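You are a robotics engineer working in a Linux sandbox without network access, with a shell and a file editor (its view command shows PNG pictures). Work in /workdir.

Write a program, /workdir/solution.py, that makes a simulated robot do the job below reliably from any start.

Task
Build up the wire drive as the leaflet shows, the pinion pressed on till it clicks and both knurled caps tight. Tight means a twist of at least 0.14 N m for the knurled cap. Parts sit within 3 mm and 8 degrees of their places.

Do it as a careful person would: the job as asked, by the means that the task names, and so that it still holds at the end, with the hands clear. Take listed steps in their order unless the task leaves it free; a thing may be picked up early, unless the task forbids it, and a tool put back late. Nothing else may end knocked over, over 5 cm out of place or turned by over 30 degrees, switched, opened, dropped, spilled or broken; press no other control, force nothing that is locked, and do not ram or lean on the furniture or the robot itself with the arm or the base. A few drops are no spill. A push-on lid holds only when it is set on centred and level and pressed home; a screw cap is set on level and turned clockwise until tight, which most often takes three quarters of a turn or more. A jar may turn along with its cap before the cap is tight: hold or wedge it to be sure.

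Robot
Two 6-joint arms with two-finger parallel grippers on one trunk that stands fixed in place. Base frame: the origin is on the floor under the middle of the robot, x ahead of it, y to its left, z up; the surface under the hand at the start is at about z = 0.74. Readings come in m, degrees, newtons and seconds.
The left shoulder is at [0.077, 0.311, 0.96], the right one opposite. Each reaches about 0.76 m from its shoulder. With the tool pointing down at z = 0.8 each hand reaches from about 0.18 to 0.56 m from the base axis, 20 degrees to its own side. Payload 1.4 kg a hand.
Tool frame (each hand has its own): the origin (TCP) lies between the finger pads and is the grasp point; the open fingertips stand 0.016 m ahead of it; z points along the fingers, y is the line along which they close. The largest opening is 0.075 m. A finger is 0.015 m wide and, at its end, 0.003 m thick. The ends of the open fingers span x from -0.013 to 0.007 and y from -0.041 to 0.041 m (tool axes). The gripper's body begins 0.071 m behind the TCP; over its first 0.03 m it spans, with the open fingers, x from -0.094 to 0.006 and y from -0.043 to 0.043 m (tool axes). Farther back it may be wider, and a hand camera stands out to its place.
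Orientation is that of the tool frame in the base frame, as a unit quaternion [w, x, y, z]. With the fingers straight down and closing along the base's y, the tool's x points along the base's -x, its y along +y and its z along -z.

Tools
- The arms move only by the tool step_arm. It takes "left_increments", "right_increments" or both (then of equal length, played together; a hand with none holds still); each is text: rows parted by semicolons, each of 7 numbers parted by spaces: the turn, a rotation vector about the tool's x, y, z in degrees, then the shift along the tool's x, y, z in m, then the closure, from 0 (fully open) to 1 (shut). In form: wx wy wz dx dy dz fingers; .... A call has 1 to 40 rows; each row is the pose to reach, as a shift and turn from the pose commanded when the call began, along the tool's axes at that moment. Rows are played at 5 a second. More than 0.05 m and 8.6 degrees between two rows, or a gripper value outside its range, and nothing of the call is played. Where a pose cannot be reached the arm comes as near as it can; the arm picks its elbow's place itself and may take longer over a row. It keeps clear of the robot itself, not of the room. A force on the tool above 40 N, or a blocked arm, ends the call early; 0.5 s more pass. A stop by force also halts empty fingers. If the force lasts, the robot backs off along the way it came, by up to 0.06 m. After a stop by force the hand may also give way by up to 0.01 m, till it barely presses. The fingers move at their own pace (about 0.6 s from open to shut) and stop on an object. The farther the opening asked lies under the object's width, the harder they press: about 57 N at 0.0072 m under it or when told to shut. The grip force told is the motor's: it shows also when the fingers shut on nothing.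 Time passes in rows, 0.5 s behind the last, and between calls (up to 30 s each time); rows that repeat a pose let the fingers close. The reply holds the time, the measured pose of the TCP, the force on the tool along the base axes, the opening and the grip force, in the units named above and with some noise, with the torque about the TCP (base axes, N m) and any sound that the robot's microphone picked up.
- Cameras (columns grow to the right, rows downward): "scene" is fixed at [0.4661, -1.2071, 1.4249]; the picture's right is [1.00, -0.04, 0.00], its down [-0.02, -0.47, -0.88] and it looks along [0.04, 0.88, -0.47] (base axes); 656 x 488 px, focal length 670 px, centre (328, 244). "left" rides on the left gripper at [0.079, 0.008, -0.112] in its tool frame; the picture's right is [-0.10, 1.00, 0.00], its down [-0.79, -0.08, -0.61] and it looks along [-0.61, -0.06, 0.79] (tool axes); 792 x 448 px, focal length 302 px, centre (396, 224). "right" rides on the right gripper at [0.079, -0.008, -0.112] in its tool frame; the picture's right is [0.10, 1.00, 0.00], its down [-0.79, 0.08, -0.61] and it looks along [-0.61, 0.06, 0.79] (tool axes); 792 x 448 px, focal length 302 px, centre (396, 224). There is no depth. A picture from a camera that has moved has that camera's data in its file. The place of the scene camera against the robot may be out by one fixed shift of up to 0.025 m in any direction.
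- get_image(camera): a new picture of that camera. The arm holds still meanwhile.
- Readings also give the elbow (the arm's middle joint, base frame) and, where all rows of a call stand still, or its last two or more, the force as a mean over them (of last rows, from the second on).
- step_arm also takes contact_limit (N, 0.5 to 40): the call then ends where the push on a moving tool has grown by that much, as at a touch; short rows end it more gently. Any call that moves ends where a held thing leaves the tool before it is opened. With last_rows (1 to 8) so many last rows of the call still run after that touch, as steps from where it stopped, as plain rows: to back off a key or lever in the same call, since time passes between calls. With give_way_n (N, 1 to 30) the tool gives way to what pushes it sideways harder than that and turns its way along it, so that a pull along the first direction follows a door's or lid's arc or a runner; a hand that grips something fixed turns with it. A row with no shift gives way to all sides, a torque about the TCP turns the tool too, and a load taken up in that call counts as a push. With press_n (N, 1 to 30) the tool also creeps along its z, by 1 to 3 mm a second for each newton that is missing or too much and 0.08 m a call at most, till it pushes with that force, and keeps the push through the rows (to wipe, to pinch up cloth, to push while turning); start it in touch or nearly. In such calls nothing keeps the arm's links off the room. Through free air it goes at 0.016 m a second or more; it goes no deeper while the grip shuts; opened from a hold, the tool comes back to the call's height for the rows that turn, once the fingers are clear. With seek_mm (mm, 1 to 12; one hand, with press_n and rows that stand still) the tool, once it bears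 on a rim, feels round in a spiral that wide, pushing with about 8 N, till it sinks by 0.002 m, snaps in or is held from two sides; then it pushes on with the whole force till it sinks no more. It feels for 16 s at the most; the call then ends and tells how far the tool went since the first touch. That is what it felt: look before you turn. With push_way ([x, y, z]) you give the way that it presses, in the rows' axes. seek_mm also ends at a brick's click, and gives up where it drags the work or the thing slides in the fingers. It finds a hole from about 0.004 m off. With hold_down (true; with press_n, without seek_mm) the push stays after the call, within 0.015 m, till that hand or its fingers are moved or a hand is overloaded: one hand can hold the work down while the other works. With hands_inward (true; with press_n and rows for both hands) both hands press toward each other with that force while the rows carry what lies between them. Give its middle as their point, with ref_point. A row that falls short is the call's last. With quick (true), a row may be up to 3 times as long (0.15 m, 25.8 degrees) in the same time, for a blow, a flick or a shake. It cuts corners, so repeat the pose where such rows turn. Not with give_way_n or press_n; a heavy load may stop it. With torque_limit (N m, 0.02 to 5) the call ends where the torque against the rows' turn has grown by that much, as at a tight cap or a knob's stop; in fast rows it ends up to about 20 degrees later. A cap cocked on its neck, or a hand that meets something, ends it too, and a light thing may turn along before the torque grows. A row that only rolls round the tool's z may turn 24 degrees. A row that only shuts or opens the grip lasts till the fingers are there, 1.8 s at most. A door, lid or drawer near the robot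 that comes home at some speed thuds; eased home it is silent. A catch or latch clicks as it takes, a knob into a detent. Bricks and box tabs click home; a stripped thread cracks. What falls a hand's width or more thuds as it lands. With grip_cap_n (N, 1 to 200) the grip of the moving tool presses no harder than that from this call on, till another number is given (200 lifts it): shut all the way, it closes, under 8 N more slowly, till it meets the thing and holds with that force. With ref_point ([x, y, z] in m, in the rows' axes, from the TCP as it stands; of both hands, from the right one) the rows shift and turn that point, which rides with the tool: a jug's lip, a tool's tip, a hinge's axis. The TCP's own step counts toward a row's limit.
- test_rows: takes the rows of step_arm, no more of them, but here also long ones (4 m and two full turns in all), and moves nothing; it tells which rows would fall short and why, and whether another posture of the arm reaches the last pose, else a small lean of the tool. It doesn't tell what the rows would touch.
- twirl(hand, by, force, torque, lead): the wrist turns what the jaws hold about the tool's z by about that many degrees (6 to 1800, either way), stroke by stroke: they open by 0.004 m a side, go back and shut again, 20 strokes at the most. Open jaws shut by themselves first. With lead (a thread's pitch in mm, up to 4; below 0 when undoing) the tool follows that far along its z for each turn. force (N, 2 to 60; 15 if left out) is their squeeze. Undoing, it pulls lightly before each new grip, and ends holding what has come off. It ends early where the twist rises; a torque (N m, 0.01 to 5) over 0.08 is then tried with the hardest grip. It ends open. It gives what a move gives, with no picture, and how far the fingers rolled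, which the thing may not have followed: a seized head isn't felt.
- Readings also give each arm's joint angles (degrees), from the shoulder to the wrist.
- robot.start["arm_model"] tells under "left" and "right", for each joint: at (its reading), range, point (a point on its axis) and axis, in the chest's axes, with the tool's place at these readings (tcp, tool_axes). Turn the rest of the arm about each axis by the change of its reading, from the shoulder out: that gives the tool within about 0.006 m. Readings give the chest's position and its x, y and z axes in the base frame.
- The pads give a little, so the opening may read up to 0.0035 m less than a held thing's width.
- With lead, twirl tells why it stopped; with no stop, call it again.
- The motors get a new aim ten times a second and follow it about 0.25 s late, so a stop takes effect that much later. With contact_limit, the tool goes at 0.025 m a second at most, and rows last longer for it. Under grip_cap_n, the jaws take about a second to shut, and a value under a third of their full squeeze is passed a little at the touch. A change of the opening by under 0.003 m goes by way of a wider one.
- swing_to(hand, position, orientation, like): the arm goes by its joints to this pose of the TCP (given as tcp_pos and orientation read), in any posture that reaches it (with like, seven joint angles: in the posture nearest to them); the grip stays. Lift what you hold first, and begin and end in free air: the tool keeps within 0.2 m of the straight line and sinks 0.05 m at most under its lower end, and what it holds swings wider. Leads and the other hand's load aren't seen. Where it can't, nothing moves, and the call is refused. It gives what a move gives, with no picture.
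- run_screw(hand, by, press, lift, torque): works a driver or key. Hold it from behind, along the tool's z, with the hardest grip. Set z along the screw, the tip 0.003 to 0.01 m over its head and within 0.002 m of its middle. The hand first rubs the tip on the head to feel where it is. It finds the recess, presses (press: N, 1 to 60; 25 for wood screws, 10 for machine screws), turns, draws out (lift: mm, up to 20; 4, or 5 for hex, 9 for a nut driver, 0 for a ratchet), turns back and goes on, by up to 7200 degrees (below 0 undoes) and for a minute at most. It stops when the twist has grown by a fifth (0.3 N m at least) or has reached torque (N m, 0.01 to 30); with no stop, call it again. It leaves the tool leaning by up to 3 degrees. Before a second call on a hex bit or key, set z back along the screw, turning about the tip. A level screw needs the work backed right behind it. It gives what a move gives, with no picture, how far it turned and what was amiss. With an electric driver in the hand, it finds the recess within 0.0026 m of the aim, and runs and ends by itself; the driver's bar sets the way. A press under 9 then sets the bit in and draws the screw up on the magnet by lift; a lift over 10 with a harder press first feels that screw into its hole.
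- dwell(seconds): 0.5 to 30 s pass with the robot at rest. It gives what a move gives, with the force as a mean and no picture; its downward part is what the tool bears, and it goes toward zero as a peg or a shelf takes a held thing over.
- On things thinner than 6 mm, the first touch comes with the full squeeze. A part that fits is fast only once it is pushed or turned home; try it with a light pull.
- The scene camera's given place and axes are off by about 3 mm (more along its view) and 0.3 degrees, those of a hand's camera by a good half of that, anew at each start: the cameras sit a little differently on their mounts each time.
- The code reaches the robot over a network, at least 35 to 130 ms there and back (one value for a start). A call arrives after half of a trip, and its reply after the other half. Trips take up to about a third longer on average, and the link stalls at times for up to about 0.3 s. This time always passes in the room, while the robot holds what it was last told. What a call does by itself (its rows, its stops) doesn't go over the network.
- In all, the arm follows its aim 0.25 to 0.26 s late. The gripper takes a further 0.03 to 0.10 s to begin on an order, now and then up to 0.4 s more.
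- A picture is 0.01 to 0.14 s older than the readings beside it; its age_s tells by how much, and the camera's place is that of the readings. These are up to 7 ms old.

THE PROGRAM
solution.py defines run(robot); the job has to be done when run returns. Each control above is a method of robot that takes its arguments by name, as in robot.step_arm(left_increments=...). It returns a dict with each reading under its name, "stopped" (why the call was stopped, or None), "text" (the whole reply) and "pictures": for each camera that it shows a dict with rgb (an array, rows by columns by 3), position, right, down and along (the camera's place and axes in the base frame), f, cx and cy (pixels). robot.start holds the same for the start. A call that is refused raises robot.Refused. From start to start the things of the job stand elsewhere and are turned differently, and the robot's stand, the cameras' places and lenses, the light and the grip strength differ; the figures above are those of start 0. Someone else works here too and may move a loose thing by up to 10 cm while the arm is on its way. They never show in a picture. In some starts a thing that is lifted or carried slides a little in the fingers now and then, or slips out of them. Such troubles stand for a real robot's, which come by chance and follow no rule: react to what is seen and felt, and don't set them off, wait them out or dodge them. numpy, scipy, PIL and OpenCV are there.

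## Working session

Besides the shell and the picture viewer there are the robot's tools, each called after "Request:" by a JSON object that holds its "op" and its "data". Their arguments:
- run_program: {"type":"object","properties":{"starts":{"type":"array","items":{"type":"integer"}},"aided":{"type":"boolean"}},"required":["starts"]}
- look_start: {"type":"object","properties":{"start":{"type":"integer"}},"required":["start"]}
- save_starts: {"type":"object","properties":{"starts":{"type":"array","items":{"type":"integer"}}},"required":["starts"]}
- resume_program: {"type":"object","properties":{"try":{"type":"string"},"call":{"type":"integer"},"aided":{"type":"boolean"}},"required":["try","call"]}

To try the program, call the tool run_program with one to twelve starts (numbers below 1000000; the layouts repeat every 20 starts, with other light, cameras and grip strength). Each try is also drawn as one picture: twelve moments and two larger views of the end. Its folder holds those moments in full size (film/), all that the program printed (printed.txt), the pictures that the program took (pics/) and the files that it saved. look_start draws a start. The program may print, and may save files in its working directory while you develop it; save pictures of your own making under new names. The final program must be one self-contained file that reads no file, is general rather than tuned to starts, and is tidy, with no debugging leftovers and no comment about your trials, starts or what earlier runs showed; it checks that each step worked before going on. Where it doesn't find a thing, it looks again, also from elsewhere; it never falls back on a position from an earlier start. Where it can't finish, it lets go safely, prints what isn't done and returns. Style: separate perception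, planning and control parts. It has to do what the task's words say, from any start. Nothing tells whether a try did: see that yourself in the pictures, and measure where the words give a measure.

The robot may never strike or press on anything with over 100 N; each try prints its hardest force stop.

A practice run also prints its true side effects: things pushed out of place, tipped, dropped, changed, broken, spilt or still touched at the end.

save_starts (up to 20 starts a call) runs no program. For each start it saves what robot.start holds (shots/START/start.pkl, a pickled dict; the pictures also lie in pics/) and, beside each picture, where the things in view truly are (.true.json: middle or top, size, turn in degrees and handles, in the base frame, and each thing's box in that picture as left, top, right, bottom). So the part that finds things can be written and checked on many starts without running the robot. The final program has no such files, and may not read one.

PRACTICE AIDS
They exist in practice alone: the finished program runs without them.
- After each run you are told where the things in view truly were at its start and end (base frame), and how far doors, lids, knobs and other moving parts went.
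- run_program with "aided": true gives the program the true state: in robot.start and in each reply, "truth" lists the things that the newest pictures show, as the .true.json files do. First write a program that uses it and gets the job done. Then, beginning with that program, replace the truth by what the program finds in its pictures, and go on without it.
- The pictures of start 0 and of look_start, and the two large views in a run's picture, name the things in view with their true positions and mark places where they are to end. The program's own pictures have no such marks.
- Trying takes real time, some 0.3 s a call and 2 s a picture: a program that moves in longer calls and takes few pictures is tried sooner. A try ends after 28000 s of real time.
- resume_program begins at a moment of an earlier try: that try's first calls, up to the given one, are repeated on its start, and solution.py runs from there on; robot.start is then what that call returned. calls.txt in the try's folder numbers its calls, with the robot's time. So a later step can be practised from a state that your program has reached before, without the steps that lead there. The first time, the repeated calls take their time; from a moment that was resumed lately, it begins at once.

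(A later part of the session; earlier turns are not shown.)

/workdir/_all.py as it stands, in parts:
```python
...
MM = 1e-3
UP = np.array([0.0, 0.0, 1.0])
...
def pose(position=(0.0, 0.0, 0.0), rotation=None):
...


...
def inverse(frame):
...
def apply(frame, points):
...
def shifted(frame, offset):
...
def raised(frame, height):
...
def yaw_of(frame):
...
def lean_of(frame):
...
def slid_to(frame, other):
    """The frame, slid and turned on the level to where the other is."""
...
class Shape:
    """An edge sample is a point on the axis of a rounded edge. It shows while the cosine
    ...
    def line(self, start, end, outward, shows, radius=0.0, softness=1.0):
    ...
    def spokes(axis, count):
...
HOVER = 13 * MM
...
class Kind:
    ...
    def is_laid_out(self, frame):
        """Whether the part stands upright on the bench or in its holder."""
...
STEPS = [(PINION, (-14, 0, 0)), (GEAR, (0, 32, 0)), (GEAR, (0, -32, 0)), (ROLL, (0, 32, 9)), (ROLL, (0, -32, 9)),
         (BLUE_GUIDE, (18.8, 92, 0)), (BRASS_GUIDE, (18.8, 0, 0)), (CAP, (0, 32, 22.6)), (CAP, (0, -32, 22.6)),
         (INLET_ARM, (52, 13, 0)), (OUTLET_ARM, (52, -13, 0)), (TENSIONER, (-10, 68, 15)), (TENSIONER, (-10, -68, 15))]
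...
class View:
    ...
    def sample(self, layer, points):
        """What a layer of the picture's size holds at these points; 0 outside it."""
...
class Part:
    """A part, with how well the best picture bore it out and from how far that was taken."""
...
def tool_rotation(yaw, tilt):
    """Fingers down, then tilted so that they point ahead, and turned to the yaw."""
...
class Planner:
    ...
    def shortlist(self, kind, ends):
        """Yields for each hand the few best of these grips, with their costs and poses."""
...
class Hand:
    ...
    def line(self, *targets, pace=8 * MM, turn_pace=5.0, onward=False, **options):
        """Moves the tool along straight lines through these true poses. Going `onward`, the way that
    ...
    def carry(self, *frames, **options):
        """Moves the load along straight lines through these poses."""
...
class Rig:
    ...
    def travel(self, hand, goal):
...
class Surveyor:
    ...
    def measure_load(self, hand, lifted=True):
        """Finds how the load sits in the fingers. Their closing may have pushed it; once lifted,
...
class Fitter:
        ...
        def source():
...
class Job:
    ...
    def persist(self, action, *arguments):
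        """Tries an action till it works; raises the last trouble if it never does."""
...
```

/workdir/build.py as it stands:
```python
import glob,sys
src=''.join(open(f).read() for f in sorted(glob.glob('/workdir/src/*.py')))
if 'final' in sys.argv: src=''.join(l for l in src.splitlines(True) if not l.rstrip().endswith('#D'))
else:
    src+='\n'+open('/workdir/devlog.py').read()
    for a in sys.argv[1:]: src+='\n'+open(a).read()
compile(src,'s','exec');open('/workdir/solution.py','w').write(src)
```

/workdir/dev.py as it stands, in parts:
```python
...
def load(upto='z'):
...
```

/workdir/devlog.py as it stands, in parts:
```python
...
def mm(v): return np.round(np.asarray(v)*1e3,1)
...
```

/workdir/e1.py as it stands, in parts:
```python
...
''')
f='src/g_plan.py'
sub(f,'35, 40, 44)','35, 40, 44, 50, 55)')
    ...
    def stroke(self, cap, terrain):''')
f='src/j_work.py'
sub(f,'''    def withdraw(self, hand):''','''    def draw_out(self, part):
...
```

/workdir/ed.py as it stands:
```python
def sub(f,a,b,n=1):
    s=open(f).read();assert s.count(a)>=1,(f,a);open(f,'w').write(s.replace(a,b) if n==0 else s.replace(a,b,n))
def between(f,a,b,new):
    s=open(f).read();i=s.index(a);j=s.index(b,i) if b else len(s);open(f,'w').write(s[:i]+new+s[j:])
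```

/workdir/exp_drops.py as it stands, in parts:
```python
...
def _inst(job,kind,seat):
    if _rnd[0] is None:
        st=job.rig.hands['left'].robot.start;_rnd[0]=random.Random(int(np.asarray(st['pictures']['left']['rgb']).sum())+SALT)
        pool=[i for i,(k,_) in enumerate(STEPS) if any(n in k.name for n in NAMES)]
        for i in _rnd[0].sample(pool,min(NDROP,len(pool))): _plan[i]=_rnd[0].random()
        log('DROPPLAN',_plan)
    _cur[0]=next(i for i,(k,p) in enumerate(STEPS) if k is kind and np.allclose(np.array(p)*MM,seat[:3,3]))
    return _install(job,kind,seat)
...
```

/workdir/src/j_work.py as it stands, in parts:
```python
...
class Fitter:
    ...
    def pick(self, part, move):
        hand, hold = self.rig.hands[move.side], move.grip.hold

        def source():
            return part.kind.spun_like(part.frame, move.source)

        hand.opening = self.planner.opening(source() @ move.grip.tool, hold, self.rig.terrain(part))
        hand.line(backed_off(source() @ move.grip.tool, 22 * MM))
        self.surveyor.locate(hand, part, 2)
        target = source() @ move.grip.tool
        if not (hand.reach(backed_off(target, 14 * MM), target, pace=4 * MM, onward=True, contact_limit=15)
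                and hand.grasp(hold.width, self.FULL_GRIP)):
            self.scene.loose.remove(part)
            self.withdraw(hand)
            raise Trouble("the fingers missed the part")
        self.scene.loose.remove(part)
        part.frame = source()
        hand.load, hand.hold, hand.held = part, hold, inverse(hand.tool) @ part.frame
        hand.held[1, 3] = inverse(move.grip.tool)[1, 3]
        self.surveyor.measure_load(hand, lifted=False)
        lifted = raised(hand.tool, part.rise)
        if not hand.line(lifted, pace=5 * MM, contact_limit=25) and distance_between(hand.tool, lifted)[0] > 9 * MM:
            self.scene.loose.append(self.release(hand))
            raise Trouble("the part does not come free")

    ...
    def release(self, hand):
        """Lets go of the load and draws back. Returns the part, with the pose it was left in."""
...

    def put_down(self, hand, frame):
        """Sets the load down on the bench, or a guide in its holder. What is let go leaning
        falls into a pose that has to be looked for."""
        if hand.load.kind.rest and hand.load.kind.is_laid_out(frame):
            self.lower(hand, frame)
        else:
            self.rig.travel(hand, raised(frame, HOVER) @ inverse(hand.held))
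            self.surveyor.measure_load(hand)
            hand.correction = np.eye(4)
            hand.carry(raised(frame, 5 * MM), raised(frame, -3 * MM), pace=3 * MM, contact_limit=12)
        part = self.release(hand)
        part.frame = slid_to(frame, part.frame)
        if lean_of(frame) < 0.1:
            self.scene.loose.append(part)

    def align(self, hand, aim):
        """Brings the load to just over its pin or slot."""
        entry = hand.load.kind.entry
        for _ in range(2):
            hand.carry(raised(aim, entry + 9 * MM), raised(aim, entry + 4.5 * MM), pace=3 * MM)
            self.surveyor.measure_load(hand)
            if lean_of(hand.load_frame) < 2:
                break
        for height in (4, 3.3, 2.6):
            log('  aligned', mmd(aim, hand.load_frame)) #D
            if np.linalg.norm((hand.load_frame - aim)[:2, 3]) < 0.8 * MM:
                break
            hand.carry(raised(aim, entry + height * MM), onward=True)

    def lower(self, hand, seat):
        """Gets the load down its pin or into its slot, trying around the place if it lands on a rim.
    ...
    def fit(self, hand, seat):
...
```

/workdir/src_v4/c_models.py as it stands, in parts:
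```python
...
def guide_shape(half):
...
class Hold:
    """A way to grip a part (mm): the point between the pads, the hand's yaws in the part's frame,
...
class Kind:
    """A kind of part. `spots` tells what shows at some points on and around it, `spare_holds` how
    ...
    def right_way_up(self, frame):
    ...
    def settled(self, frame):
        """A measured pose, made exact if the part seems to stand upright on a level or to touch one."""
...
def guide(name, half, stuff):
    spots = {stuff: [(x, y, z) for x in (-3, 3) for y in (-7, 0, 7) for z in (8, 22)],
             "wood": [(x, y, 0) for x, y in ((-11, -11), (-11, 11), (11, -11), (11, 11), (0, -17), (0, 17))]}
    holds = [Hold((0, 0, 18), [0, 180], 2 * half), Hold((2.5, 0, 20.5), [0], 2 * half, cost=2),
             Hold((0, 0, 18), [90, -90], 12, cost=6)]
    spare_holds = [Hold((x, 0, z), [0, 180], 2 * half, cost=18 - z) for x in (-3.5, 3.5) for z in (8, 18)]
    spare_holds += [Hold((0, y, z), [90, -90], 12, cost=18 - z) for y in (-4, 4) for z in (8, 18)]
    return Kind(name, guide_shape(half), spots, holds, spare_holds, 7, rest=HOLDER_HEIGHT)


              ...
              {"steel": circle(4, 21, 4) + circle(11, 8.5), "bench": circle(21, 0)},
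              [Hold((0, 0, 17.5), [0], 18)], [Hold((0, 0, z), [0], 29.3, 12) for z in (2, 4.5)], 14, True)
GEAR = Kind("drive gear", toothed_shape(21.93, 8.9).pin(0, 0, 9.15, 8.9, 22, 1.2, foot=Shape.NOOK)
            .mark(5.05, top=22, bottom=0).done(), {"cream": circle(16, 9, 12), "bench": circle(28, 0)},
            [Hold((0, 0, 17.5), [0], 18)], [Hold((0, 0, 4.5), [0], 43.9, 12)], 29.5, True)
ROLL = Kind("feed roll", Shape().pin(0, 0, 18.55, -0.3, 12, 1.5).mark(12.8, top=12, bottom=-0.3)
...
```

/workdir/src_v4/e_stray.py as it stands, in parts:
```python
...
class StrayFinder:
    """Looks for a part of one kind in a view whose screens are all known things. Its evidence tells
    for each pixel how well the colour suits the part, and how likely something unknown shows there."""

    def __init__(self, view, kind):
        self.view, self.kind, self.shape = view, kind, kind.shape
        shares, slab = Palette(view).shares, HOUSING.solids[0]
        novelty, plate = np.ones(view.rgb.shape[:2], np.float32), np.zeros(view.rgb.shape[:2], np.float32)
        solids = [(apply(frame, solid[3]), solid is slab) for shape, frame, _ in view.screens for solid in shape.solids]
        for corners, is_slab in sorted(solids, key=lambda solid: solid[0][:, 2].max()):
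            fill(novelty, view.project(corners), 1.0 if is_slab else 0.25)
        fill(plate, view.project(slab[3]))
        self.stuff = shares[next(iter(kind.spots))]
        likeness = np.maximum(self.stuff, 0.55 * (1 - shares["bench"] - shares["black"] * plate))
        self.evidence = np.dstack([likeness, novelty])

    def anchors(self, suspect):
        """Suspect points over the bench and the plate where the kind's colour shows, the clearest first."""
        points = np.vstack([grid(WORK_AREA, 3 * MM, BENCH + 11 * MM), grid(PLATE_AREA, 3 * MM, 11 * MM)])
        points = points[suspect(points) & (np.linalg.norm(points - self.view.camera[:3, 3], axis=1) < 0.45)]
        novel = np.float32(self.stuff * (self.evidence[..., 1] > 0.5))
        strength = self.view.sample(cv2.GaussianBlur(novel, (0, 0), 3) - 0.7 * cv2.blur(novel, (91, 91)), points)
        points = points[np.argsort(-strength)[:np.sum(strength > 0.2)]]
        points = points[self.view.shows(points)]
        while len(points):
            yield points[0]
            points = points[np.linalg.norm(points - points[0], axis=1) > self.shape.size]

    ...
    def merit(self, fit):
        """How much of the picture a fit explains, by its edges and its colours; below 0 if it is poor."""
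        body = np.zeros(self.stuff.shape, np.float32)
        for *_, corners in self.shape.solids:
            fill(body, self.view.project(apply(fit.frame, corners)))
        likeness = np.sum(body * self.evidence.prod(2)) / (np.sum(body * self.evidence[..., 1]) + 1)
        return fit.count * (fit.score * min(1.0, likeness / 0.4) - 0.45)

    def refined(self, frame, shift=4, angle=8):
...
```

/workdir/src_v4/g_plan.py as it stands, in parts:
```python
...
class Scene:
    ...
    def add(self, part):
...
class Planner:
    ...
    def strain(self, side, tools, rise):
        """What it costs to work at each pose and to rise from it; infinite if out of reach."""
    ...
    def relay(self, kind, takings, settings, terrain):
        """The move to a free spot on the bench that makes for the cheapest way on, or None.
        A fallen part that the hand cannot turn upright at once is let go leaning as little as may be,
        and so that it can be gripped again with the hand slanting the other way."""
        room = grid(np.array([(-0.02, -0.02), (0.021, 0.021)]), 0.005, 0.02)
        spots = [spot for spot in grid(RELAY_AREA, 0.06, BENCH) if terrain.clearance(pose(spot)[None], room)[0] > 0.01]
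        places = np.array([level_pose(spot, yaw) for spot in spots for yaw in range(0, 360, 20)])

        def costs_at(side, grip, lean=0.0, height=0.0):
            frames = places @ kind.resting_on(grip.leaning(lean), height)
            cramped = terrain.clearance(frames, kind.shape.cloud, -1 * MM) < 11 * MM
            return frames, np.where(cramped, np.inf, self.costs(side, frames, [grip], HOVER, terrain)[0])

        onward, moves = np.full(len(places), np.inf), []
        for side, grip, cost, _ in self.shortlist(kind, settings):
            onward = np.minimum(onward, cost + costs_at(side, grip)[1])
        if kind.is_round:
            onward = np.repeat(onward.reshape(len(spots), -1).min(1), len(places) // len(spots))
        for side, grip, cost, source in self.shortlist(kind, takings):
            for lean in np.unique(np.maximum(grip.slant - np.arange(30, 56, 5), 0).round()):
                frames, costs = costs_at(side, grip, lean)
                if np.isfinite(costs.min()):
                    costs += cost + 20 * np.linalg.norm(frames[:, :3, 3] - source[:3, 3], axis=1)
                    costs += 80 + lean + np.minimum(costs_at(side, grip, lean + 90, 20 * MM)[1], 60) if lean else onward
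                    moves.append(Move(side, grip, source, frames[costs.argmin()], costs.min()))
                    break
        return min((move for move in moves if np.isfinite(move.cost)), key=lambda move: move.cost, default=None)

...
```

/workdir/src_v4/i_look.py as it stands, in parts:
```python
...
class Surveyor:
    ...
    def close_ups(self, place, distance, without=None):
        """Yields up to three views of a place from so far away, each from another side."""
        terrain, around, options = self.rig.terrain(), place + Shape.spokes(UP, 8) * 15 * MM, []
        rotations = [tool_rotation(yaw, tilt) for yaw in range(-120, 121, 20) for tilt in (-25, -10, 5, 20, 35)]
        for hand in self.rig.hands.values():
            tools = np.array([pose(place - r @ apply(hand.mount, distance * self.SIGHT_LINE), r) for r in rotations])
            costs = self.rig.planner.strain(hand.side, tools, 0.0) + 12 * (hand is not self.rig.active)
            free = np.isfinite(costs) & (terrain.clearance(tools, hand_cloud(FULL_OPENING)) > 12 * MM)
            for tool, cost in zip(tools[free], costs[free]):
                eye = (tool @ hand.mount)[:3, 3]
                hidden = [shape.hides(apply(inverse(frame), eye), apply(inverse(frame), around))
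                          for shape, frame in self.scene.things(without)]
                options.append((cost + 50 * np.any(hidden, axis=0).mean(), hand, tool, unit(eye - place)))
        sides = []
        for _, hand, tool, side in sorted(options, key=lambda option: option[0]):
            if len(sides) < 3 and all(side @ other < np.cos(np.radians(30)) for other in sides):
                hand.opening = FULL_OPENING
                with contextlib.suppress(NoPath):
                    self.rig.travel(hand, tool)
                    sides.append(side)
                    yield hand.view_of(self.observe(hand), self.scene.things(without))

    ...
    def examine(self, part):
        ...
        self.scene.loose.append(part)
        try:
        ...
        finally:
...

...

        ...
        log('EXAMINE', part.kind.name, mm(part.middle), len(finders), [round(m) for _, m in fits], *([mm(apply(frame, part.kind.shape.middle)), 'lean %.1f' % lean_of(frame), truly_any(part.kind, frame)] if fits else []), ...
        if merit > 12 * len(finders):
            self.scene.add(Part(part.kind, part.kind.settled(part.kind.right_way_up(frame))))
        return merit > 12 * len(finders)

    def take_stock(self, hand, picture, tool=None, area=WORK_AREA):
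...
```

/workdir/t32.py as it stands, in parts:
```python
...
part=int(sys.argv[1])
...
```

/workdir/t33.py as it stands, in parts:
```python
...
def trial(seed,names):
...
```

```bash
cd /workdir && cat > e2.py <<'EOF'
from ed import *
f='src/e_stray.py'
sub(f,'''    for each pixel how well the colour suits the part, and how likely something unknown shows there."""''',
'''    for each pixel how well the colour suits the part, and how likely something unknown shows there.
    A true part has `ground` around it, unlike one drawn on the leaflet."""''')
sub(f,'''        self.evidence = np.dstack([likeness, novelty])
''','''        self.evidence, self.ground = np.dstack([likeness, novelty]), np.maximum(shares["bench"], plate)
''')
sub(f,'''        strength = self.view.sample(cv2.GaussianBlur(novel, (0, 0), 3) - 0.7 * cv2.blur(novel, (91, 91)), points)
''','''        strength = self.view.sample(cv2.GaussianBlur(novel, (0, 0), 3) - 0.7 * cv2.blur(novel, (91, 91)), points)
        strength *= self.view.sample(cv2.blur(self.ground, (91, 91)), points) > 0.15
''')
sub(f,'''        likeness = np.sum(body * self.evidence.prod(2)) / (np.sum(body * self.evidence[..., 1]) + 1)
        return fit.count * (fit.score * min(1.0, likeness / 0.4) - 0.45)
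''','''        rim = cv2.dilate(body, np.ones((25, 25))) - body
        likeness, setting = (np.average(layer, weights=area * self.evidence[..., 1] + 1e-6)
                             for layer, area in ((self.evidence[..., 0], body), (self.ground, rim)))
        return fit.count * (fit.score * min(1.0, likeness / 0.4, setting / 0.25) - 0.45)
''')
f='src/i_look.py'
sub(f,'''        """Yields up to three views of a place from so far away, each from another side."""
        terrain, around, options = self.rig.terrain(), place + Shape.spokes(UP, 8) * 15 * MM, []
        rotations = [tool_rotation(yaw, tilt) for yaw in range(-120, 121, 20) for tilt in (-25, -10, 5, 20, 35)]
        for hand in self.rig.hands.values():
            tools = np.array([pose(place - r @ apply(hand.mount, distance * self.SIGHT_LINE), r) for r in rotations])
            costs = self.rig.planner.strain(hand.side, tools, 0.0) + 12 * (hand is not self.rig.active)
''','''        """Yields up to three views of a place from different sides, from so far away or else from farther."""
        terrain, around, options = self.rig.terrain(), place + Shape.spokes(UP, 8) * 15 * MM, []
        rotations = [tool_rotation(yaw, tilt) for yaw in range(-120, 121, 20) for tilt in (-25, -10, 5, 20, 35)]
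        for hand, extra in itertools.product(self.rig.hands.values(), (0.0, 0.04, 0.09)):
            sighted = apply(hand.mount, (distance + extra) * self.SIGHT_LINE)
            tools = np.array([pose(place - r @ sighted, r) for r in rotations])
            costs = self.rig.planner.strain(hand.side, tools, 0.0) + 12 * (hand is not self.rig.active) + 300 * extra
''')
sub(f,'''        if merit > 12 * len(finders):
            self.scene.add(Part(part.kind, part.kind.settled(part.kind.right_way_up(frame))))
        return merit > 12 * len(finders)
''','''        is_there = merit > 12 * max(len(finders), 2)
        if is_there:
            self.scene.add(Part(part.kind, part.kind.settled(part.kind.right_way_up(frame))))
        return is_there
''')
f='src/j_work.py'
sub(f,'''        self.scene.loose.remove(part)
        hand.line(raised(hand.tool, 25 * MM), pace=4 * MM)
''','''        part.frame, part.score = shifted(part.frame, (hand.tool - tool)[:3, 3] * (0.85, 0.85, 0)), 0.25
        if part.is_stray:
            self.scene.loose.remove(part)
        hand.line(raised(hand.tool, 25 * MM), pace=4 * MM)
''')
f='src/c_models.py'
sub(f,"[0], 29.3, 12) for z","[0], 27.5, 14) for z")
sub(f,"[0], 43.9, 12)]","[0], 41.5, 14)]")
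sub(f,'''    return Kind(name, guide_shape(half)''','''    spare_holds += [Hold((0, y, 8.85), [0], 31.5, cost=12, rolls=(90, -90)) for y in (-4, 0, 4)]
    return Kind(name, guide_shape(half)''')
f='src/g_plan.py'
sub(f,"grip.slant - np.arange(30, 56, 5), 0)","grip.slant - np.r_[0, 15, 30:56:5], 0)")
EOF
PYTHONPATH=. python e2.py; python build.py; cat dev.py | head -30; export OMP_NUM_THREADS=1 OPENBLAS_NUM_THREADS=1; (ulimit -v 2500000; timeout 560 python t32.py 0 > t3a.out 2>&1 &  timeout 560 python t32.py 1 > t3b.out 2>&1; wait); cat t3a.out t3b.out | cut -c1-110
```

```text
import glob,pickle,sys,os,time
def load(upto='z'):
    src=''.join(open(f).read() for f in sorted(glob.glob('/workdir/src/*.py')) if os.path.basename(f)[0]<=upto)
    open('/workdir/_all.py','w').write(src)
load(os.environ.get('UPTO','z'))
from _all import *
def campose(p):
    return pose(p['position'],Rotation.from_matrix(np.array([p['right'],p['down'],p['along']]).T).as_matrix())
def tcp(r,h):
    q=r[h+'_orientation'];return pose(r[h+'_tcp_pos'],Rotation.from_quat([*q[1:],q[0]]).as_matrix())
def draw(view,items,sc=2,crop=None,size=None):
    im=cv2.resize(view.rgb[:,:,::-1],None,fx=sc,fy=sc,interpolation=cv2.INTER_CUBIC)
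    allp=[]
    for sh,fr in items:
        pr=EdgeProbe(view,sh,fr)
        if len(pr.points)<1: continue
        pr.search(4);m,w=pr.match(fr,1.5);w=w/np.maximum(pr.weight,1e-6)
        for u,ww in zip(pr.pixels,w):
            cv2.circle(im,tuple(np.round(((u+.5)*sc-.5)*8).astype(int)),7,(0,255,0) if ww>0.5 else (0,255,255) if ww>0.2 else (0,0,255),-1,cv2.LINE_AA,3)
        allp.append(pr.pixels)
    if crop is not None and allp:
        P=(allp[0] if crop=='first' else np.vstack(allp))*sc;c=(P.min(0)+P.max(0))/2;h=(P.max(0)-P.min(0))/2+8*sc
        h=np.array(size)*max(h/np.array(size))
        M=np.array([[-2*h[0]/size[0],0,c[0]+h[0]],[0,-2*h[1]/size[1],c[1]+h[1]]])
        return cv2.warpAffine(im,M,size,flags=cv2.INTER_LINEAR|cv2.WARP_INVERSE_MAP)
    return im[::-1,::-1].copy()
def sheet(ims,cols,out):
    ims=list(ims)
    while len(ims)%cols: ims.append(np.zeros_like(ims[0]))
    cv2.imwrite(out,np.vstack([np.hstack(ims[i:i+cols]) for i in range(0,len(ims),cols)]))
0 pinion 3 ang48 tilt 180 177.9 [-0.3  0.6  0.4] low 0.2 m 57 alt 27 t10 
2 drive gear 2 ang27 tilt 0 0.6 [ 0.4 -0.2 -0.4] low -0.6 m 55 alt 18 t14 
4 feed roll 1 ang0 tilt 0 2.9 [-0.9 -0.   1.3] low 0.2 m 21 alt 0 t4 
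8 inlet pressure arm 1 ang0 tilt 90 90.3 [ 0.4 -0.7 -1.9] low -2.6 m 74 alt 16 t10 
10 tensioner 2 ang19 tilt 105 72.6 [-0.7  0.1  0.2] low -0.5 m 99 alt 60 t22 
12 drive gear 3 ang11 tilt 0 0.3 [-0.4  0.3  0.4] low 0.2 m 114 alt 36 t18 
14 feed roll 2 ang20 tilt 0 0.2 [-0.5  0.8 -0.1] low -0.4 m 81 alt 16 t13 
16 knurled cap 3 ang16 tilt 0 3.7 [ 1.5  0.5 -1.5] low -2.2 m 94 alt 77 t17 
18 inlet pressure arm 2 ang12 tilt 180 179.5 [ 0.1  0.4 -1.7] low -1.5 m 128 alt 22 t20 
20 tensioner 3 ang50 tilt 180 1.3 [-0.2 -0.2 -0.4] low -1.1 m 161 alt 89 t20 
22 drive gear 3 ang43 tilt 7 6.8 [-0.1  0.4  0. ] low -0.5 m 97 alt 45 t12 
24 feed roll 3 ang33 tilt 20 20.1 [ 0.2  0.  -0.1] low -0.2 m 115 alt -11 t10 
26 knurled cap 3 ang46 tilt 0 2.6 [-0.7  0.6 -1.3] low -1.8 m 90 alt 75 t13 
28 inlet pressure arm 2 ang31 tilt 49 48.7 [-1.2 -0.1 -1.3] low -1.2 m 78 alt 21 t14 
30 tensioner 3 ang44 tilt 17 16.5 [0.  0.4 0.6] low -11.1 m 138 alt 64 t23 
32 pinion 2 ang16 tilt 0 2.2 [ 0.7 -0.5 -0.6] low -1.0 m 33 alt 13 t11 
34 drive gear 1 ang0 tilt 14 15.0 [-0.5  0.5 -0.3] low -0.6 m 41 alt 14 t6 
36 feed roll 3 ang24 tilt 0 0.5 [-0.4  0.2 -0.4] low -0.7 m 137 alt 47 t17 
38 knurled cap 2 ang11 tilt 90 89.5 [ 1.  -0.8 -3.1] low -2.8 m 55 alt 45 t11 
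40 inlet pressure arm 1 ang0 tilt 0 1.0 [-0.7  0.3 -0.1] low -1.1 m 101 alt 16 t13 
42 tensioner 3 ang50 tilt 105 77.6 [-0.4  0.5 -0.2] low 0.3 m 119 alt 118 t19 
44 drive gear 3 ang49 tilt 0 0.3 [ 0.  -0.2 -0.3] low -0.4 m 100 alt 40 t13 
46 feed roll 2 ang21 tilt 0 0.8 [ 0.5  0.4 -0.9] low -1.3 m 66 alt 15 t12 
48 knurled cap 3 ang39 tilt 0 2.8 [ 0.3 -0.2 -0.9] low -1.4 m 92 alt 75 t16 
50 inlet pressure arm 1 ang0 tilt 122 123.0 [ 0.8  0.5 -3.7] low -4.1 m 50 alt 24 t12 
52 tensioner 3 ang24 tilt 0 0.7 [-0.1  0.4 -0.4] low -0.8 m 108 alt 49 t18 
54 pinion 3 ang40 tilt 111 106.9 [-0.7 -0.1  0.9] low -0.6 m 53 alt -11 t10 
56 drive gear 2 ang14 tilt 0 1.2 [ 0.4  0.4 -0.2] low -0.7 m 81 alt 40 t12 
60 knurled cap 3 ang40 tilt 180 179.0 [ 1.   0.5 -0.4] low -0.5 m 105 alt 87 t12 
62 inlet pressure arm 3 ang51 tilt 180 179.6 [ 1.7  0.5 -2.7] low -2.4 m 170 alt 0 t21 
64 tensioner 3 ang41 tilt 75 75.7 [-1.1  0.4  1.2] low 2.0 m 149 alt 75 t16 
3 feed roll 3 ang31 tilt 180 0.7 [ 0.1  0.1 -0.1] low -0.5 m 101 alt 22 t13 
5 brass wire guide 2 ang22 tilt 90 98.3 [-0.1 -0.1  0.4] low -4.4 m 20 alt 19 t13 
7 knurled cap 2 ang10 tilt 0 1.5 [-0.6  0.8  0.1] low -0.1 m 48 alt 39 t11 
9 outlet pressure arm 3 ang48 tilt 90 90.0 [-1.1 -0.3 -0.6] low -1.3 m 196 alt 17 t27 
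11 pinion 3 ang13 tilt 111 110.4 [-0.   0.1  0.3] low -0.9 m 83 alt 43 t17 
13 drive gear 2 ang10 tilt 0 0.6 [-0.4  0.6 -0.2] low 11.6 m 73 alt 30 t12 
15 brass wire guide 3 ang28 tilt 90 92.8 [-0.7  0.3 -0. ] low -0.8 m 67 alt 67 t24 
17 knurled cap 2 ang14 tilt 0 1.5 [ 0.7 -0.1 -0.8] low -1.0 m 47 alt 38 t13 
19 outlet pressure arm 3 ang38 tilt 122 121.7 [ 0.2 -0.  -0.4] low -0.4 m 211 alt 7 t23 
21 pinion 3 ang15 tilt 0 0.9 [-0.5  0.2  0.5] low 0.4 m 64 alt 24 t16 
23 drive gear 2 ang21 tilt 0 0.8 [-0.2  0.2  0. ] low -0.3 m 73 alt 31 t12 
25 blue wire guide 3 ang36 tilt 0 0.3 [-0.5  0.5  0.5] low 0.8 m 63 alt 63 t21 
27 knurled cap 2 ang8 tilt 0 2.1 [ 0.7  0.6 -0.7] low -1.1 m 36 alt 24 t23 
29 outlet pressure arm 1 ang0 tilt 0 0.6 [ 0.3  2.8 -2.8] low -3.7 m 63 alt 20 t11 
31 tensioner 3 ang40 tilt 90 88.4 [-1.   0.6 -0.3] low -0.2 m 89 alt 83 t20 
33 drive gear 3 ang15 tilt 0 1.1 [ 0.3  0.6 -0.3] low -0.7 m 103 alt 51 t16 
35 feed roll 3 ang13 tilt 0 0.6 [0.1 0.  0. ] low -0.3 m 121 alt -11 t9 
37 brass wire guide 3 ang52 tilt 90 91.2 [ 0.2 -0.5 -0.3] low -0.6 m 91 alt 91 t26 
39 knurled cap 2 ang7 tilt 0 2.1 [-1.7  0.9  1.3] low 0.9 m 56 alt 48 t11 
43 tensioner 3 ang41 tilt 45 46.6 [-0.1  0.1  0.4] low 0.3 m 178 alt 126 t21 
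45 feed roll 2 ang2 tilt 0 0.5 [-0.9  0.6  0.4] low 0.0 m 104 alt 0 t9 
47 brass wire guide 3 ang38 tilt 0 0.7 [-0.4  0.3  0.5] low 0.8 m 72 alt 70 t25 
49 knurled cap 2 ang1 tilt 180 179.7 [ 2.3  2.3 -2.5] low -2.5 m 65 alt 56 t12 
51 outlet pressure arm 3 ang27 tilt 0 0.4 [-0.6 -0.2  0.3] low -0.3 m 251 alt -14 t23 
53 tensioner 3 ang44 tilt 0 0.6 [-0.1  0.5 -0.1] low -0.0 m 105 alt 94 t20 
55 drive gear 3 ang17 tilt 180 178.6 [-1.1 -0.3  0.6] low 0.4 m 110 alt 37 t10 
57 feed roll 3 ang17 tilt 164 16.3 [-0.3 -0.5 -0.2] low -0.2 m 186 alt 68 t9 
59 brass wire guide 3 ang20 tilt 90 89.5 [ 6.2 -0.3  0.5] low -0.4 m 51 alt 47 t16 
61 knurled cap 2 ang18 tilt 0 0.1 [ 1.8  2.  -2.3] low -2.2 m 62 alt 54 t10 
63 outlet pressure arm 1 ang0 tilt 169 168.0 [-1.8 -3.4  3.5] low 3.0 m 47 alt 30 t10 
65 tensioner 3 ang16 tilt 105 74.7 [ 0.3 -0.2 -0.7] low -0.3 m 169 alt 162 t17 
```

```bash
cd /workdir && cat > e2.py <<'EOF'
from ed import *
f='src/j_work.py'
between(f,'    def put_down(self','    def align(self','''    def put_down(self, hand, frame):
        """Sets the load down on the bench, or a guide in its holder. A stray part has to be looked for
        anew, since it may topple."""
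        kind = hand.load.kind
        stays = kind.is_laid_out(frame) and not hand.load.is_stray
        if stays and kind.rest:
            self.lower(hand, frame)
        else:
            self.rig.travel(hand, raised(frame, HOVER) @ inverse(hand.held))
            self.surveyor.measure_load(hand)
            hand.correction = np.eye(4)
            hand.carry(raised(frame, 5 * MM), raised(frame, -3 * MM), pace=3 * MM, contact_limit=12)
        part = self.release(hand)
        part.frame = slid_to(frame, part.frame)
        if stays:
            self.scene.loose.append(part)

''')
EOF
PYTHONPATH=. python e2.py; export OMP_NUM_THREADS=1 OPENBLAS_NUM_THREADS=1; (ulimit -v 2500000; timeout 570 python t33.py 0 40 guide > t3a.out 2>&1 &  timeout 570 python t33.py 1 40 guide > t3b.out 2>&1; wait); cat t3a.out t3b.out | cut -c1-330
```

```text
0 L17 blue wire guide [   0 -151  -62] lean 90: STUCK 4s
2 L16 blue wire guide [66 25  6] lean 90: hook hook hook [l h0 0/80 sl 10>55 c133 NOPATH1 25>90] [l h4 0/60 sl 30>55 c112 5>0] [l h0 0/25 sl 25>25 c9 seat] ok 56s
4 L14 blue wire guide [  -6 -100    9] lean 90: [r h10 90/-40 sl 50>40 c39 0>0] [l h0 0/25 sl 25>25 c8 seat] ok 12s
6 L8 blue wire guide [ -77 -132  -62] lean 90: [r h12 0/-90 sl 0>0 c245 90>90] [r h6 180/55 sl 35>55 c32 0>0] [l h0 0/25 sl 25>25 c7 seat] ok 17s
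8 L14 blue wire guide [-26 -95   6] lean 90: [l h6 0/-40 sl 50>40 c36 0>0] [l h0 0/25 sl 25>25 c9 seat] ok 6s
10 L15 blue wire guide [ -20 -139  -58] lean 90: hook [r h8 -90/-40 sl 50>40 c29 0>0] [l h0 0/25 sl 25>25 c8 seat] ok 11s
12 L12 blue wire guide [34 92  6] lean 90: [l h6 180/120 sl 30>50 c184 70>90] [l h6 180/55 sl 35>55 c32 0>0] [r h0 0/35 sl 35>35 c11 seat] ok 22s
14 L3 blue wire guide [ 64 -73  15] lean 180: [r h7 -90/120 sl 60>50 c216 70>90] [r h10 -90/55 sl 35>55 c31 0>0] [r h0 0/35 sl 35>35 c12 seat] ok 18s
16 L10 blue wire guide [ -63 -126  -62] lean 90: [r h6 0/-60 sl 30>45 c124 15>90] [r h6 0/-45 sl 45>45 c30 0>0] [l h0 0/25 sl 25>25 c7 seat] ok 14s
18 L17 blue wire guide [   8 -163  -58] lean 90: [r h8 -90/-85 sl 5>45 c147 40>90] [r h8 -90/-45 sl 45>45 c42 0>0] [l h0 0/25 sl 25>25 c8 seat] ok 15s
20 L17 blue wire guide [-35 -56  15] lean 180: [r h3 180/-120 sl 60>35 c218 85>90] [r h4 180/-45 sl 45>45 c28 0>0] [l h0 0/25 sl 25>25 c6 seat] ok 18s
22 L15 blue wire guide [24  0 15] lean 180: [r h5 0/-120 sl 60>35 c226 85>90] [r h6 0/-45 sl 45>45 c29 0>0] [l h0 0/25 sl 25>25 c7 seat] ok 15s
24 L7 blue wire guide [ -32 -106    9] lean 90: [r h10 90/45 sl 45>45 c28 0>0] [l h0 0/25 sl 25>25 c7 seat] ok 8s
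26 L17 blue wire guide [ -13 -101    6] lean 90: [r h5 180/115 sl 25>50 c194 65>90] [r h6 180/55 sl 35>55 c31 0>0] [l h0 0/25 sl 25>25 c7 seat] ok 10s
28 L13 blue wire guide [33 11  6] lean 90: STUCK 6s
30 L2 blue wire guide [ -33 -105    6] lean 90: [r h6 180/85 sl 5>55 c137 30>90] [r h6 180/55 sl 35>55 c30 0>0] [l h0 0/25 sl 25>25 c7 seat] ok 12s
32 L17 blue wire guide [-23 -81   9] lean 90: [r h11 0/-175 sl 5>45 c167 45>90] [r h8 -90/-45 sl 45>45 c36 0>0] [l h0 0/25 sl 25>25 c8 seat] ok 13s
34 L1 blue wire guide [32 92  6] lean 90: [r h6 180/125 sl 35>50 c195 75>90] [r h6 180/55 sl 35>55 c29 0>0] [l h0 0/25 sl 25>25 c7 seat] ok 12s
36 L7 blue wire guide [ -67 -173  -62] lean 90: [r h5 180/100 sl 10>50 c179 50>90] [r h6 180/65 sl 25>55 c116 10>90] [r h6 180/65 sl 25>55 c116 10>90] [r h6 180/65 sl 25>55 c116 10>90] [r h6 180/65 sl 25>55 c116 10>90] [r h6 180/65 sl 25>55 c116 10>90] ENDLESS 37s
38 L4 blue wire guide [   1 -157  -62] lean 90: [r h6 180/115 sl 25>50 c183 65>90] [r h6 180/55 sl 35>55 c30 0>0] [l h0 0/25 sl 25>25 c7 seat] ok 10s
1 L9 brass wire guide [-33 -72   6] lean 90: [r h6 0/-40 sl 50>40 c37 0>0] [r h1 0/25 sl 25>25 c14 seat] ok 5s
3 L16 brass wire guide [28  0 10] lean 90: [r h9 90/110 sl 20>50 c184 60>90] [r h8 90/55 sl 35>55 c32 0>0] [r h1 0/25 sl 25>25 c14 seat] ok 13s
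5 L13 brass wire guide [ -21 -105    6] lean 90: [r h4 180/-35 sl 55>35 c35 0>0] [r h1 0/25 sl 25>25 c14 seat] ok 6s
7 L18 brass wire guide [ -68 -103  -62] lean 90: [r h4 0/125 sl 35>50 c191 75>90] [r h4 0/55 sl 35>55 c30 0>0] [r h1 0/25 sl 25>25 c11 seat] ok 14s
9 L8 brass wire guide [ -57 -115  -57] lean 90: [r h10 90/-40 sl 50>40 c30 0>0] [r h1 0/25 sl 25>25 c11 seat] ok 5s
11 L2 brass wire guide [ -12 -105    6] lean 90: [r h6 0/-40 sl 50>40 c34 0>0] [r h1 0/25 sl 25>25 c14 seat] ok 6s
13 L17 brass wire guide [ -12 -103    6] lean 90: [l h6 0/-40 sl 50>40 c44 0>0] [r h1 0/25 sl 25>25 c12 seat] ok 7s
15 L18 brass wire guide [  -5 -100   10] lean 90: [r h13 0/-155 sl 25>45 c175 45>90] [r h10 -90/50 sl 40>50 c33 0>0] [r h1 0/25 sl 25>25 c14 seat] ok 20s
17 L14 brass wire guide [ -74 -114  -62] lean 90: [r h4 180/-50 sl 40>45 c117 5>0] [r h2 90/30 sl 30>30 c16 seat] ok 8s
19 L11 brass wire guide [ -57 -121  -57] lean 90: [r h11 0/-10 sl 10>45 c168 45>90] [r h8 90/50 sl 40>50 c33 0>0] [r h1 0/25 sl 25>25 c14 seat] ok 14s
21 L6 brass wire guide [ 36 -32   6] lean 90: STUCK 6s
23 L0 brass wire guide [  15 -157  -62] lean 90: [r h3 180/-90 sl 0>40 c170 50>90] [r h4 180/-45 sl 45>45 c36 0>0] [r h1 0/25 sl 25>25 c14 seat] ok 12s
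25 L10 brass wire guide [ -48 -103  -57] lean 90: [r h11 0/-135 sl 45>40 c178 50>90] [r h6 0/-45 sl 45>45 c45 0>0] [r h1 0/25 sl 25>25 c14 seat] ok 19s
27 L0 brass wire guide [  10 -153  -62] lean 90: [r h3 180/-55 sl 35>40 c146 15>90] [r h4 180/-45 sl 45>45 c36 0>0] [r h1 0/25 sl 25>25 c14 seat] ok 14s
29 L18 brass wire guide [-25  48  10] lean 90: hook [r h11 0/165 sl 15>45 c170 45>90] [r h8 90/60 sl 30>55 c112 5>0] [r h1 0/25 sl 25>25 c12 seat] ok 39s
31 L10 brass wire guide [ -69 -116  -62] lean 90: [r h4 180/-50 sl 40>45 c118 5>0] [r h2 90/30 sl 30>30 c16 seat] ok 8s
33 L17 brass wire guide [ -31 -106   10] lean 90: [r h10 90/-45 sl 45>45 c34 0>0] [r h1 0/25 sl 25>25 c11 seat] ok 10s
35 L2 brass wire guide [ 70 -43  15] lean 180: [r h9 90/-120 sl 60>40 c217 80>90] [r h10 90/-45 sl 45>45 c33 0>0] [r h1 0/25 sl 25>25 c11 seat] ok 19s
37 L3 brass wire guide [-30 -46  10] lean 90: [r h10 -90/50 sl 40>50 c35 0>0] [r h1 0/25 sl 25>25 c14 seat] ok 6s
39 L19 brass wire guide [-28 -81  10] lean 90: [r h2 90/35 sl 55>35 c31 seat] ok 2s
```

```bash
cd /workdir && sed -i 's/onward, moves = np.full(len(places), np.inf), \[\]/onward, moves = np.full(len(places), 70.0), []/' src/g_plan.py && export OMP_NUM_THREADS=1 OPENBLAS_NUM_THREADS=1; (ulimit -v 2500000; timeout 570 python t33.py 36 37 guide & python t33.py 44 45 guide; wait) | cut -c1-330
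```

```text
44 L13 blue wire guide [22 79  6] lean 90: [l h4 0/115 sl 25>50 c179 65>90] [l h4 0/65 sl 25>55 c117 10>90] [l h4 0/65 sl 25>55 c117 10>90] [l h4 0/60 sl 30>55 c112 5>0] [l h0 0/25 sl 25>25 c9 seat] ok 25sTraceback (most recent call last):
  File "/workdir/t33.py", line 1, in <module>
    from kv import *
  File "/workdir/kv.py", line 2, in <module>
    from dev2 import *
  File "/workdir/dev2.py", line 2, in <module>
    np.set_printoptions(precision=1,suppress=True,linewidth=200)
    ^^
NameError: name 'np' is not defined
```

```bash
cd /workdir && cat > t34.py <<'EOF'
import t33
from t33 import *
orig=Planner.relay
def relay(self,kind,takings,settings,terrain):
    for side,grip,cost,src in self.shortlist(kind,takings): print('   ',side,(kind.holds+kind.spare_holds).index(grip.hold),grip.yaw,grip.tilt,'slant %.0f cost %.1f'%(grip.slant,cost))
    m=orig(self,kind,takings,settings,terrain);print(' ->',mm(m.target[:3,3]),round(yaw_of(m.target)),round(lean_of(m.target)),'src',mm(m.source[:3,3]),m.source[:3,2]);return m
Planner.relay=relay
trial(int(sys.argv[1]),sys.argv[2:])
EOF
export OMP_NUM_THREADS=1 OPENBLAS_NUM_THREADS=1; python t34.py 36 guide | cut -c1-250 | head -30
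```

```text
    right 5 180 100 slant 100 cost 16.5
    right 5 180 105 slant 105 cost 17.2
    right 5 0 -105 slant 105 cost 19.2
    right 5 180 110 slant 110 cost 17.9
 -> [-140.  -220.   -61.3] 120 50 src [ -71. -181.  -62.] [0.4 0.9 0. ]
    left 6 180 135 slant 135 cost 9.3
    left 5 180 135 slant 135 cost 12.5
    left 6 180 140 slant 140 cost 9.5
    left 5 180 140 slant 140 cost 14.5
    right 6 180 60 slant 60 cost 10.9
    right 6 180 65 slant 65 cost 4.3
    right 5 180 65 slant 65 cost 9.4
    right 6 180 70 slant 70 cost 3.7
 -> [-140.  -220.   -60.7] 120 10 src [-141.3 -217.8  -62. ] [ 0.5 -0.9 -0. ]
    left 5 180 130 slant 130 cost 14.4
    left 6 180 135 slant 135 cost 7.5
    left 5 180 135 slant 135 cost 12.5
    left 6 180 140 slant 140 cost 9.6
    right 6 180 65 slant 65 cost 4.3
    right 6 180 60 slant 60 cost 13.9
    right 5 180 65 slant 65 cost 9.4
    right 6 180 70 slant 70 cost 3.7
 -> [-140.  -220.   -60.7] 120 10 src [-144.5 -212.2  -62. ] [ 0.5 -0.9  0. ]
    left 5 180 130 slant 130 cost 14.4
    left 6 180 135 slant 135 cost 7.5
    left 5 180 135 slant 135 cost 12.5
    left 6 180 140 slant 140 cost 9.6
    right 6 180 65 slant 65 cost 4.3
    right 6 180 60 slant 60 cost 13.9
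    right 5 180 65 slant 65 cost 9.4
```

```bash
cd /workdir && cat > e2.py <<'EOF'
from ed import *
f='src/g_plan.py'
sub(f,'''                    costs += 80 + lean + np.minimum(costs_at(side, grip, lean + 90, 20 * MM)[1], 60) if lean else onward
''','''                    regrip = np.minimum(costs_at(side, grip, grip.slant + 42, 40 * MM)[1], 60)
                    costs += 80 + 2 * lean + regrip if lean else onward
''')
EOF
PYTHONPATH=. python e2.py; export OMP_NUM_THREADS=1 OPENBLAS_NUM_THREADS=1; (ulimit -v 2500000; timeout 570 python t33.py 0 48 guide arm > t3a.out 2>&1 &  sleep 3; timeout 570 python t33.py 1 48 guide arm > t3b.out 2>&1; wait); cat t3a.out t3b.out | cut -c1-300 | sed 's/wire guide//; s/pressure arm//; s/ c[0-9]*//g'
```

```text
0 L17 blue  [   0 -151  -62] lean 90: STUCK 3s
2 L16 inlet  [  93 -202  -51] lean 121: [r h7 180/130 sl 16>55 75>90] [r h0 180/55 sl 42>55 0>0] [r h2 45/30 sl 30>30 seat] ok 17s
4 L14 blue  [  -6 -100    9] lean 90: [r h10 90/-40 sl 50>40 0>0] [l h0 0/25 sl 25>25 seat] ok 9s
6 L8 inlet  [125 -81 -51] lean 0: [r h2 45/30 sl 30>30 seat] ok 1s
8 L14 blue  [-26 -95   6] lean 90: [l h6 0/-40 sl 50>40 0>0] [l h0 0/25 sl 25>25 seat] ok 6s
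10 L15 inlet  [133 -78 -51] lean 90: [r h3 180/-55 sl 36>40 15>0] [r h2 45/30 sl 30>30 seat] ok 7s
12 L12 blue  [34 92  6] lean 90: [l h6 180/120 sl 30>50 70>90] [l h6 180/55 sl 35>55 0>0] [r h0 0/35 sl 35>35 seat] ok 15s
14 L3 inlet  [  12 -209  -41] lean 90: [r h8 -90/50 sl 50>50 0>0] [r h0 0/35 sl 35>35 seat] ok 9s
16 L10 blue  [ -63 -126  -62] lean 90: [r h6 0/-55 sl 35>45 10>90] [r h6 0/-45 sl 45>45 0>0] [l h0 0/25 sl 25>25 seat] ok 15s
18 L17 inlet  [ 68 -81  23] lean 48: [r h1 -78/25 sl 42>25 0>0] [r h0 0/35 sl 35>35 seat] ok 10s
20 L17 blue  [-35 -56  15] lean 180: [r h3 180/-115 sl 65>40 75>90] [r h4 180/-50 sl 40>45 5>0] [l h0 0/35 sl 35>35 seat] ok 19s
22 L15 inlet  [105 -73 -41] lean 90: [r h8 -90/100 sl 34>55 45>0] [r h0 0/35 sl 35>35 seat] ok 7s
24 L7 blue  [ -32 -106    9] lean 90: [r h10 90/45 sl 45>45 0>0] [l h0 0/25 sl 25>25 seat] ok 10s
26 L17 inlet  [  52 -163  -51] lean 180: [r h5 345/-125 sl 55>50 75>90] [r h5 330/-40 sl 50>35 5>0] [r h1 -78/0 sl 0>0 0>0] [r h0 0/35 sl 35>35 seat] ok 27s
28 L13 blue  [33 11  6] lean 90: STUCK 5s
32 L17 blue  [-23 -81   9] lean 90: [r h11 0/-175 sl 5>45 45>90] [r h8 -90/-45 sl 45>45 0>0] [l h0 0/25 sl 25>25 seat] ok 16s
34 L1 inlet  [  67 -109   16] lean 0: [r h2 -135/25 sl 25>25 0>0] [r h0 0/35 sl 35>35 seat] ok 10s
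36 L7 blue  [ -67 -173  -62] lean 90: [r h5 180/100 sl 10>50 50>90] [r h6 180/60 sl 30>55 5>0] [r h8 -90/0 sl 0>0 0>0] [r h0 0/35 sl 35>35 seat] ok 19s
38 L4 inlet  [127 -85 -51] lean 90: hook hook [r h3 0/120 sl 31>55 65>90] [r h3 180/-70 sl 21>45 25>0] [r h1 -78/0 sl 0>0 0>0] [r h0 0/35 sl 35>35 seat] ok 50s
40 L11 blue  [36 42  6] lean 90: [l h6 180/120 sl 30>50 70>90] [l h6 180/60 sl 30>55 5>0] [l h10 90/0 sl 0>0 0>0] [l h0 0/25 sl 25>25 seat] ok 23s
42 L1 inlet  [ 114 -152  -51] lean 180: [r h7 0/-135 sl 45>45 90>90] [r h5 330/-40 sl 50>35 5>0] [r h2 45/30 sl 30>30 seat] ok 21s
44 L13 blue  [22 79  6] lean 90: [l h4 0/115 sl 25>50 65>90] [l h4 0/60 sl 30>55 5>0] [r h0 0/35 sl 35>35 seat] ok 17s
46 L10 inlet  [ 159 -150  -51] lean 180: [r h3 150/-130 sl 50>50 80>90] [r h3 180/-45 sl 45>40 5>0] [r h2 45/30 sl 30>30 seat] ok 26s
1 L9 brass  [-33 -72   6] lean 90: [r h6 0/-40 sl 50>40 0>0] [r h1 0/25 sl 25>25 seat] ok 5s
3 L16 outlet  [ 143 -265  -51] lean 90: [r h3 0/120 sl 31>55 65>90] [r h3 180/-70 sl 21>45 25>0] [r h1 78/35 sl 35>35 seat] ok 16s
5 L13 brass  [ -21 -105    6] lean 90: [r h4 180/-35 sl 55>35 0>0] [r h1 0/25 sl 25>25 seat] ok 5s
7 L18 outlet  [ 60 -67  16] lean 90: [r h3 180/-45 sl 45>40 5>0] [r h1 78/35 sl 35>35 seat] ok 8s
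9 L8 brass  [ -57 -115  -57] lean 90: [r h10 90/-40 sl 50>40 0>0] [r h1 0/25 sl 25>25 seat] ok 5s
11 L2 outlet  [ 151 -153  -51] lean 90: [r h3 0/130 sl 41>55 75>90] [r h3 180/-55 sl 36>40 15>0] [r h1 78/35 sl 35>35 seat] ok 19s
13 L17 brass  [ -12 -103    6] lean 90: [l h6 0/-40 sl 50>40 0>0] [r h1 0/25 sl 25>25 seat] ok 7s
15 L18 outlet  [ 177 -206  -52] lean 90: hook [r h0 0/-60 sl 38>50 10>0] [r h1 78/35 sl 35>35 seat] ok 39s
17 L14 brass  [ -74 -114  -62] lean 90: [r h4 180/-50 sl 40>45 5>0] [r h2 90/30 sl 30>30 seat] ok 6s
19 L11 outlet  [ 66 -52  23] lean 121: [r h5 210/120 sl 60>55 65>90] [r h5 240/50 sl 51>50 0>0] [r h0 0/25 sl 25>25 seat] ok 22s
21 L6 brass  [ 36 -32   6] lean 90: STUCK 7s
23 L0 outlet  [  87 -207  -51] lean 180: [r h5 75/-125 sl 55>55 70>90] [r h5 45/-45 sl 48>40 5>0] [r h0 0/25 sl 25>25 seat] ok 17s
25 L10 brass  [ -48 -103  -57] lean 90: [r h11 0/-135 sl 45>40 50>90] [r h6 0/-45 sl 45>45 0>0] [r h1 0/25 sl 25>25 seat] ok 17s
27 L0 outlet  [ 112 -280  -51] lean 0: [r h1 78/35 sl 35>35 seat] ok 1s
29 L18 brass  [-25  48  10] lean 90: hook [r h11 0/165 sl 15>45 45>90] [r h8 90/60 sl 30>55 5>0] [r h2 90/30 sl 30>30 seat] ok 43s
31 L10 outlet  [ 157 -351  -51] lean 90: [r h3 0/125 sl 36>55 70>90] [r h3 180/-70 sl 21>45 25>0] [r h1 78/35 sl 35>35 seat] ok 16s
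33 L17 brass  [ -31 -106   10] lean 90: [r h10 90/-45 sl 45>45 0>0] [r h1 0/25 sl 25>25 seat] ok 11s
35 L2 outlet  [ 152 -128  -51] lean 180: [r h7 0/-135 sl 45>45 90>90] [l h5 30/-35 sl 55>35 0>0] [r h1 78/35 sl 35>35 seat] ok 23s
37 L3 brass  [-30 -46  10] lean 90: [r h10 -90/50 sl 40>50 0>0] [r h1 0/25 sl 25>25 seat] ok 8s
39 L19 outlet  [ 106 -182  -51] lean 0: [r h2 135/25 sl 25>25 0>0] [r h1 78/35 sl 35>35 seat] ok 7s
41 L13 brass  [-24 -63  10] lean 90: hook [l h11 0/30 sl 30>45 45>90] [l h4 0/55 sl 35>55 0>0] [r h1 0/25 sl 25>25 seat] ok 48s
43 L10 outlet  [ 129 -358  -41] lean 90: [r h8 -90/-45 sl 54>40 5>0] [r h1 78/0 sl 0>0 0>0] [r h1 78/35 sl 35>35 seat] ok 18s
45 L18 brass  [ -67 -156  -57] lean 90: [r h13 0/0 sl 0>45 45>90] [r h10 90/-45 sl 45>45 0>0] [r h1 0/25 sl 25>25 seat] ok 23s
47 L1 outlet  [ 105 -209  -51] lean 90: hook STUCK 25s
```

```bash
cd /workdir && cat >> exp_drops.py <<'EOF'
def _work(self):
    undone=[];self.persist(self.surveyor.survey)
    for kind,position in STEPS:
        try: self.persist(self.complete,kind,pose(np.array(position)*MM))
        except Trouble as t: undone.append(f'{kind.name} ({t})')
    self.persist(self.rig.park);return undone
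Job.work=_work;Job.MOST_ATTEMPTS=7
NDROP=5;LOW=0.3
EOF
sed -i 's/_plan\[i\]=_rnd\[0\].random()/_plan[i]=_rnd[0].uniform(LOW,1)/' exp_drops.py; python build.py exp_drops.py
```

```text
(no output)
```

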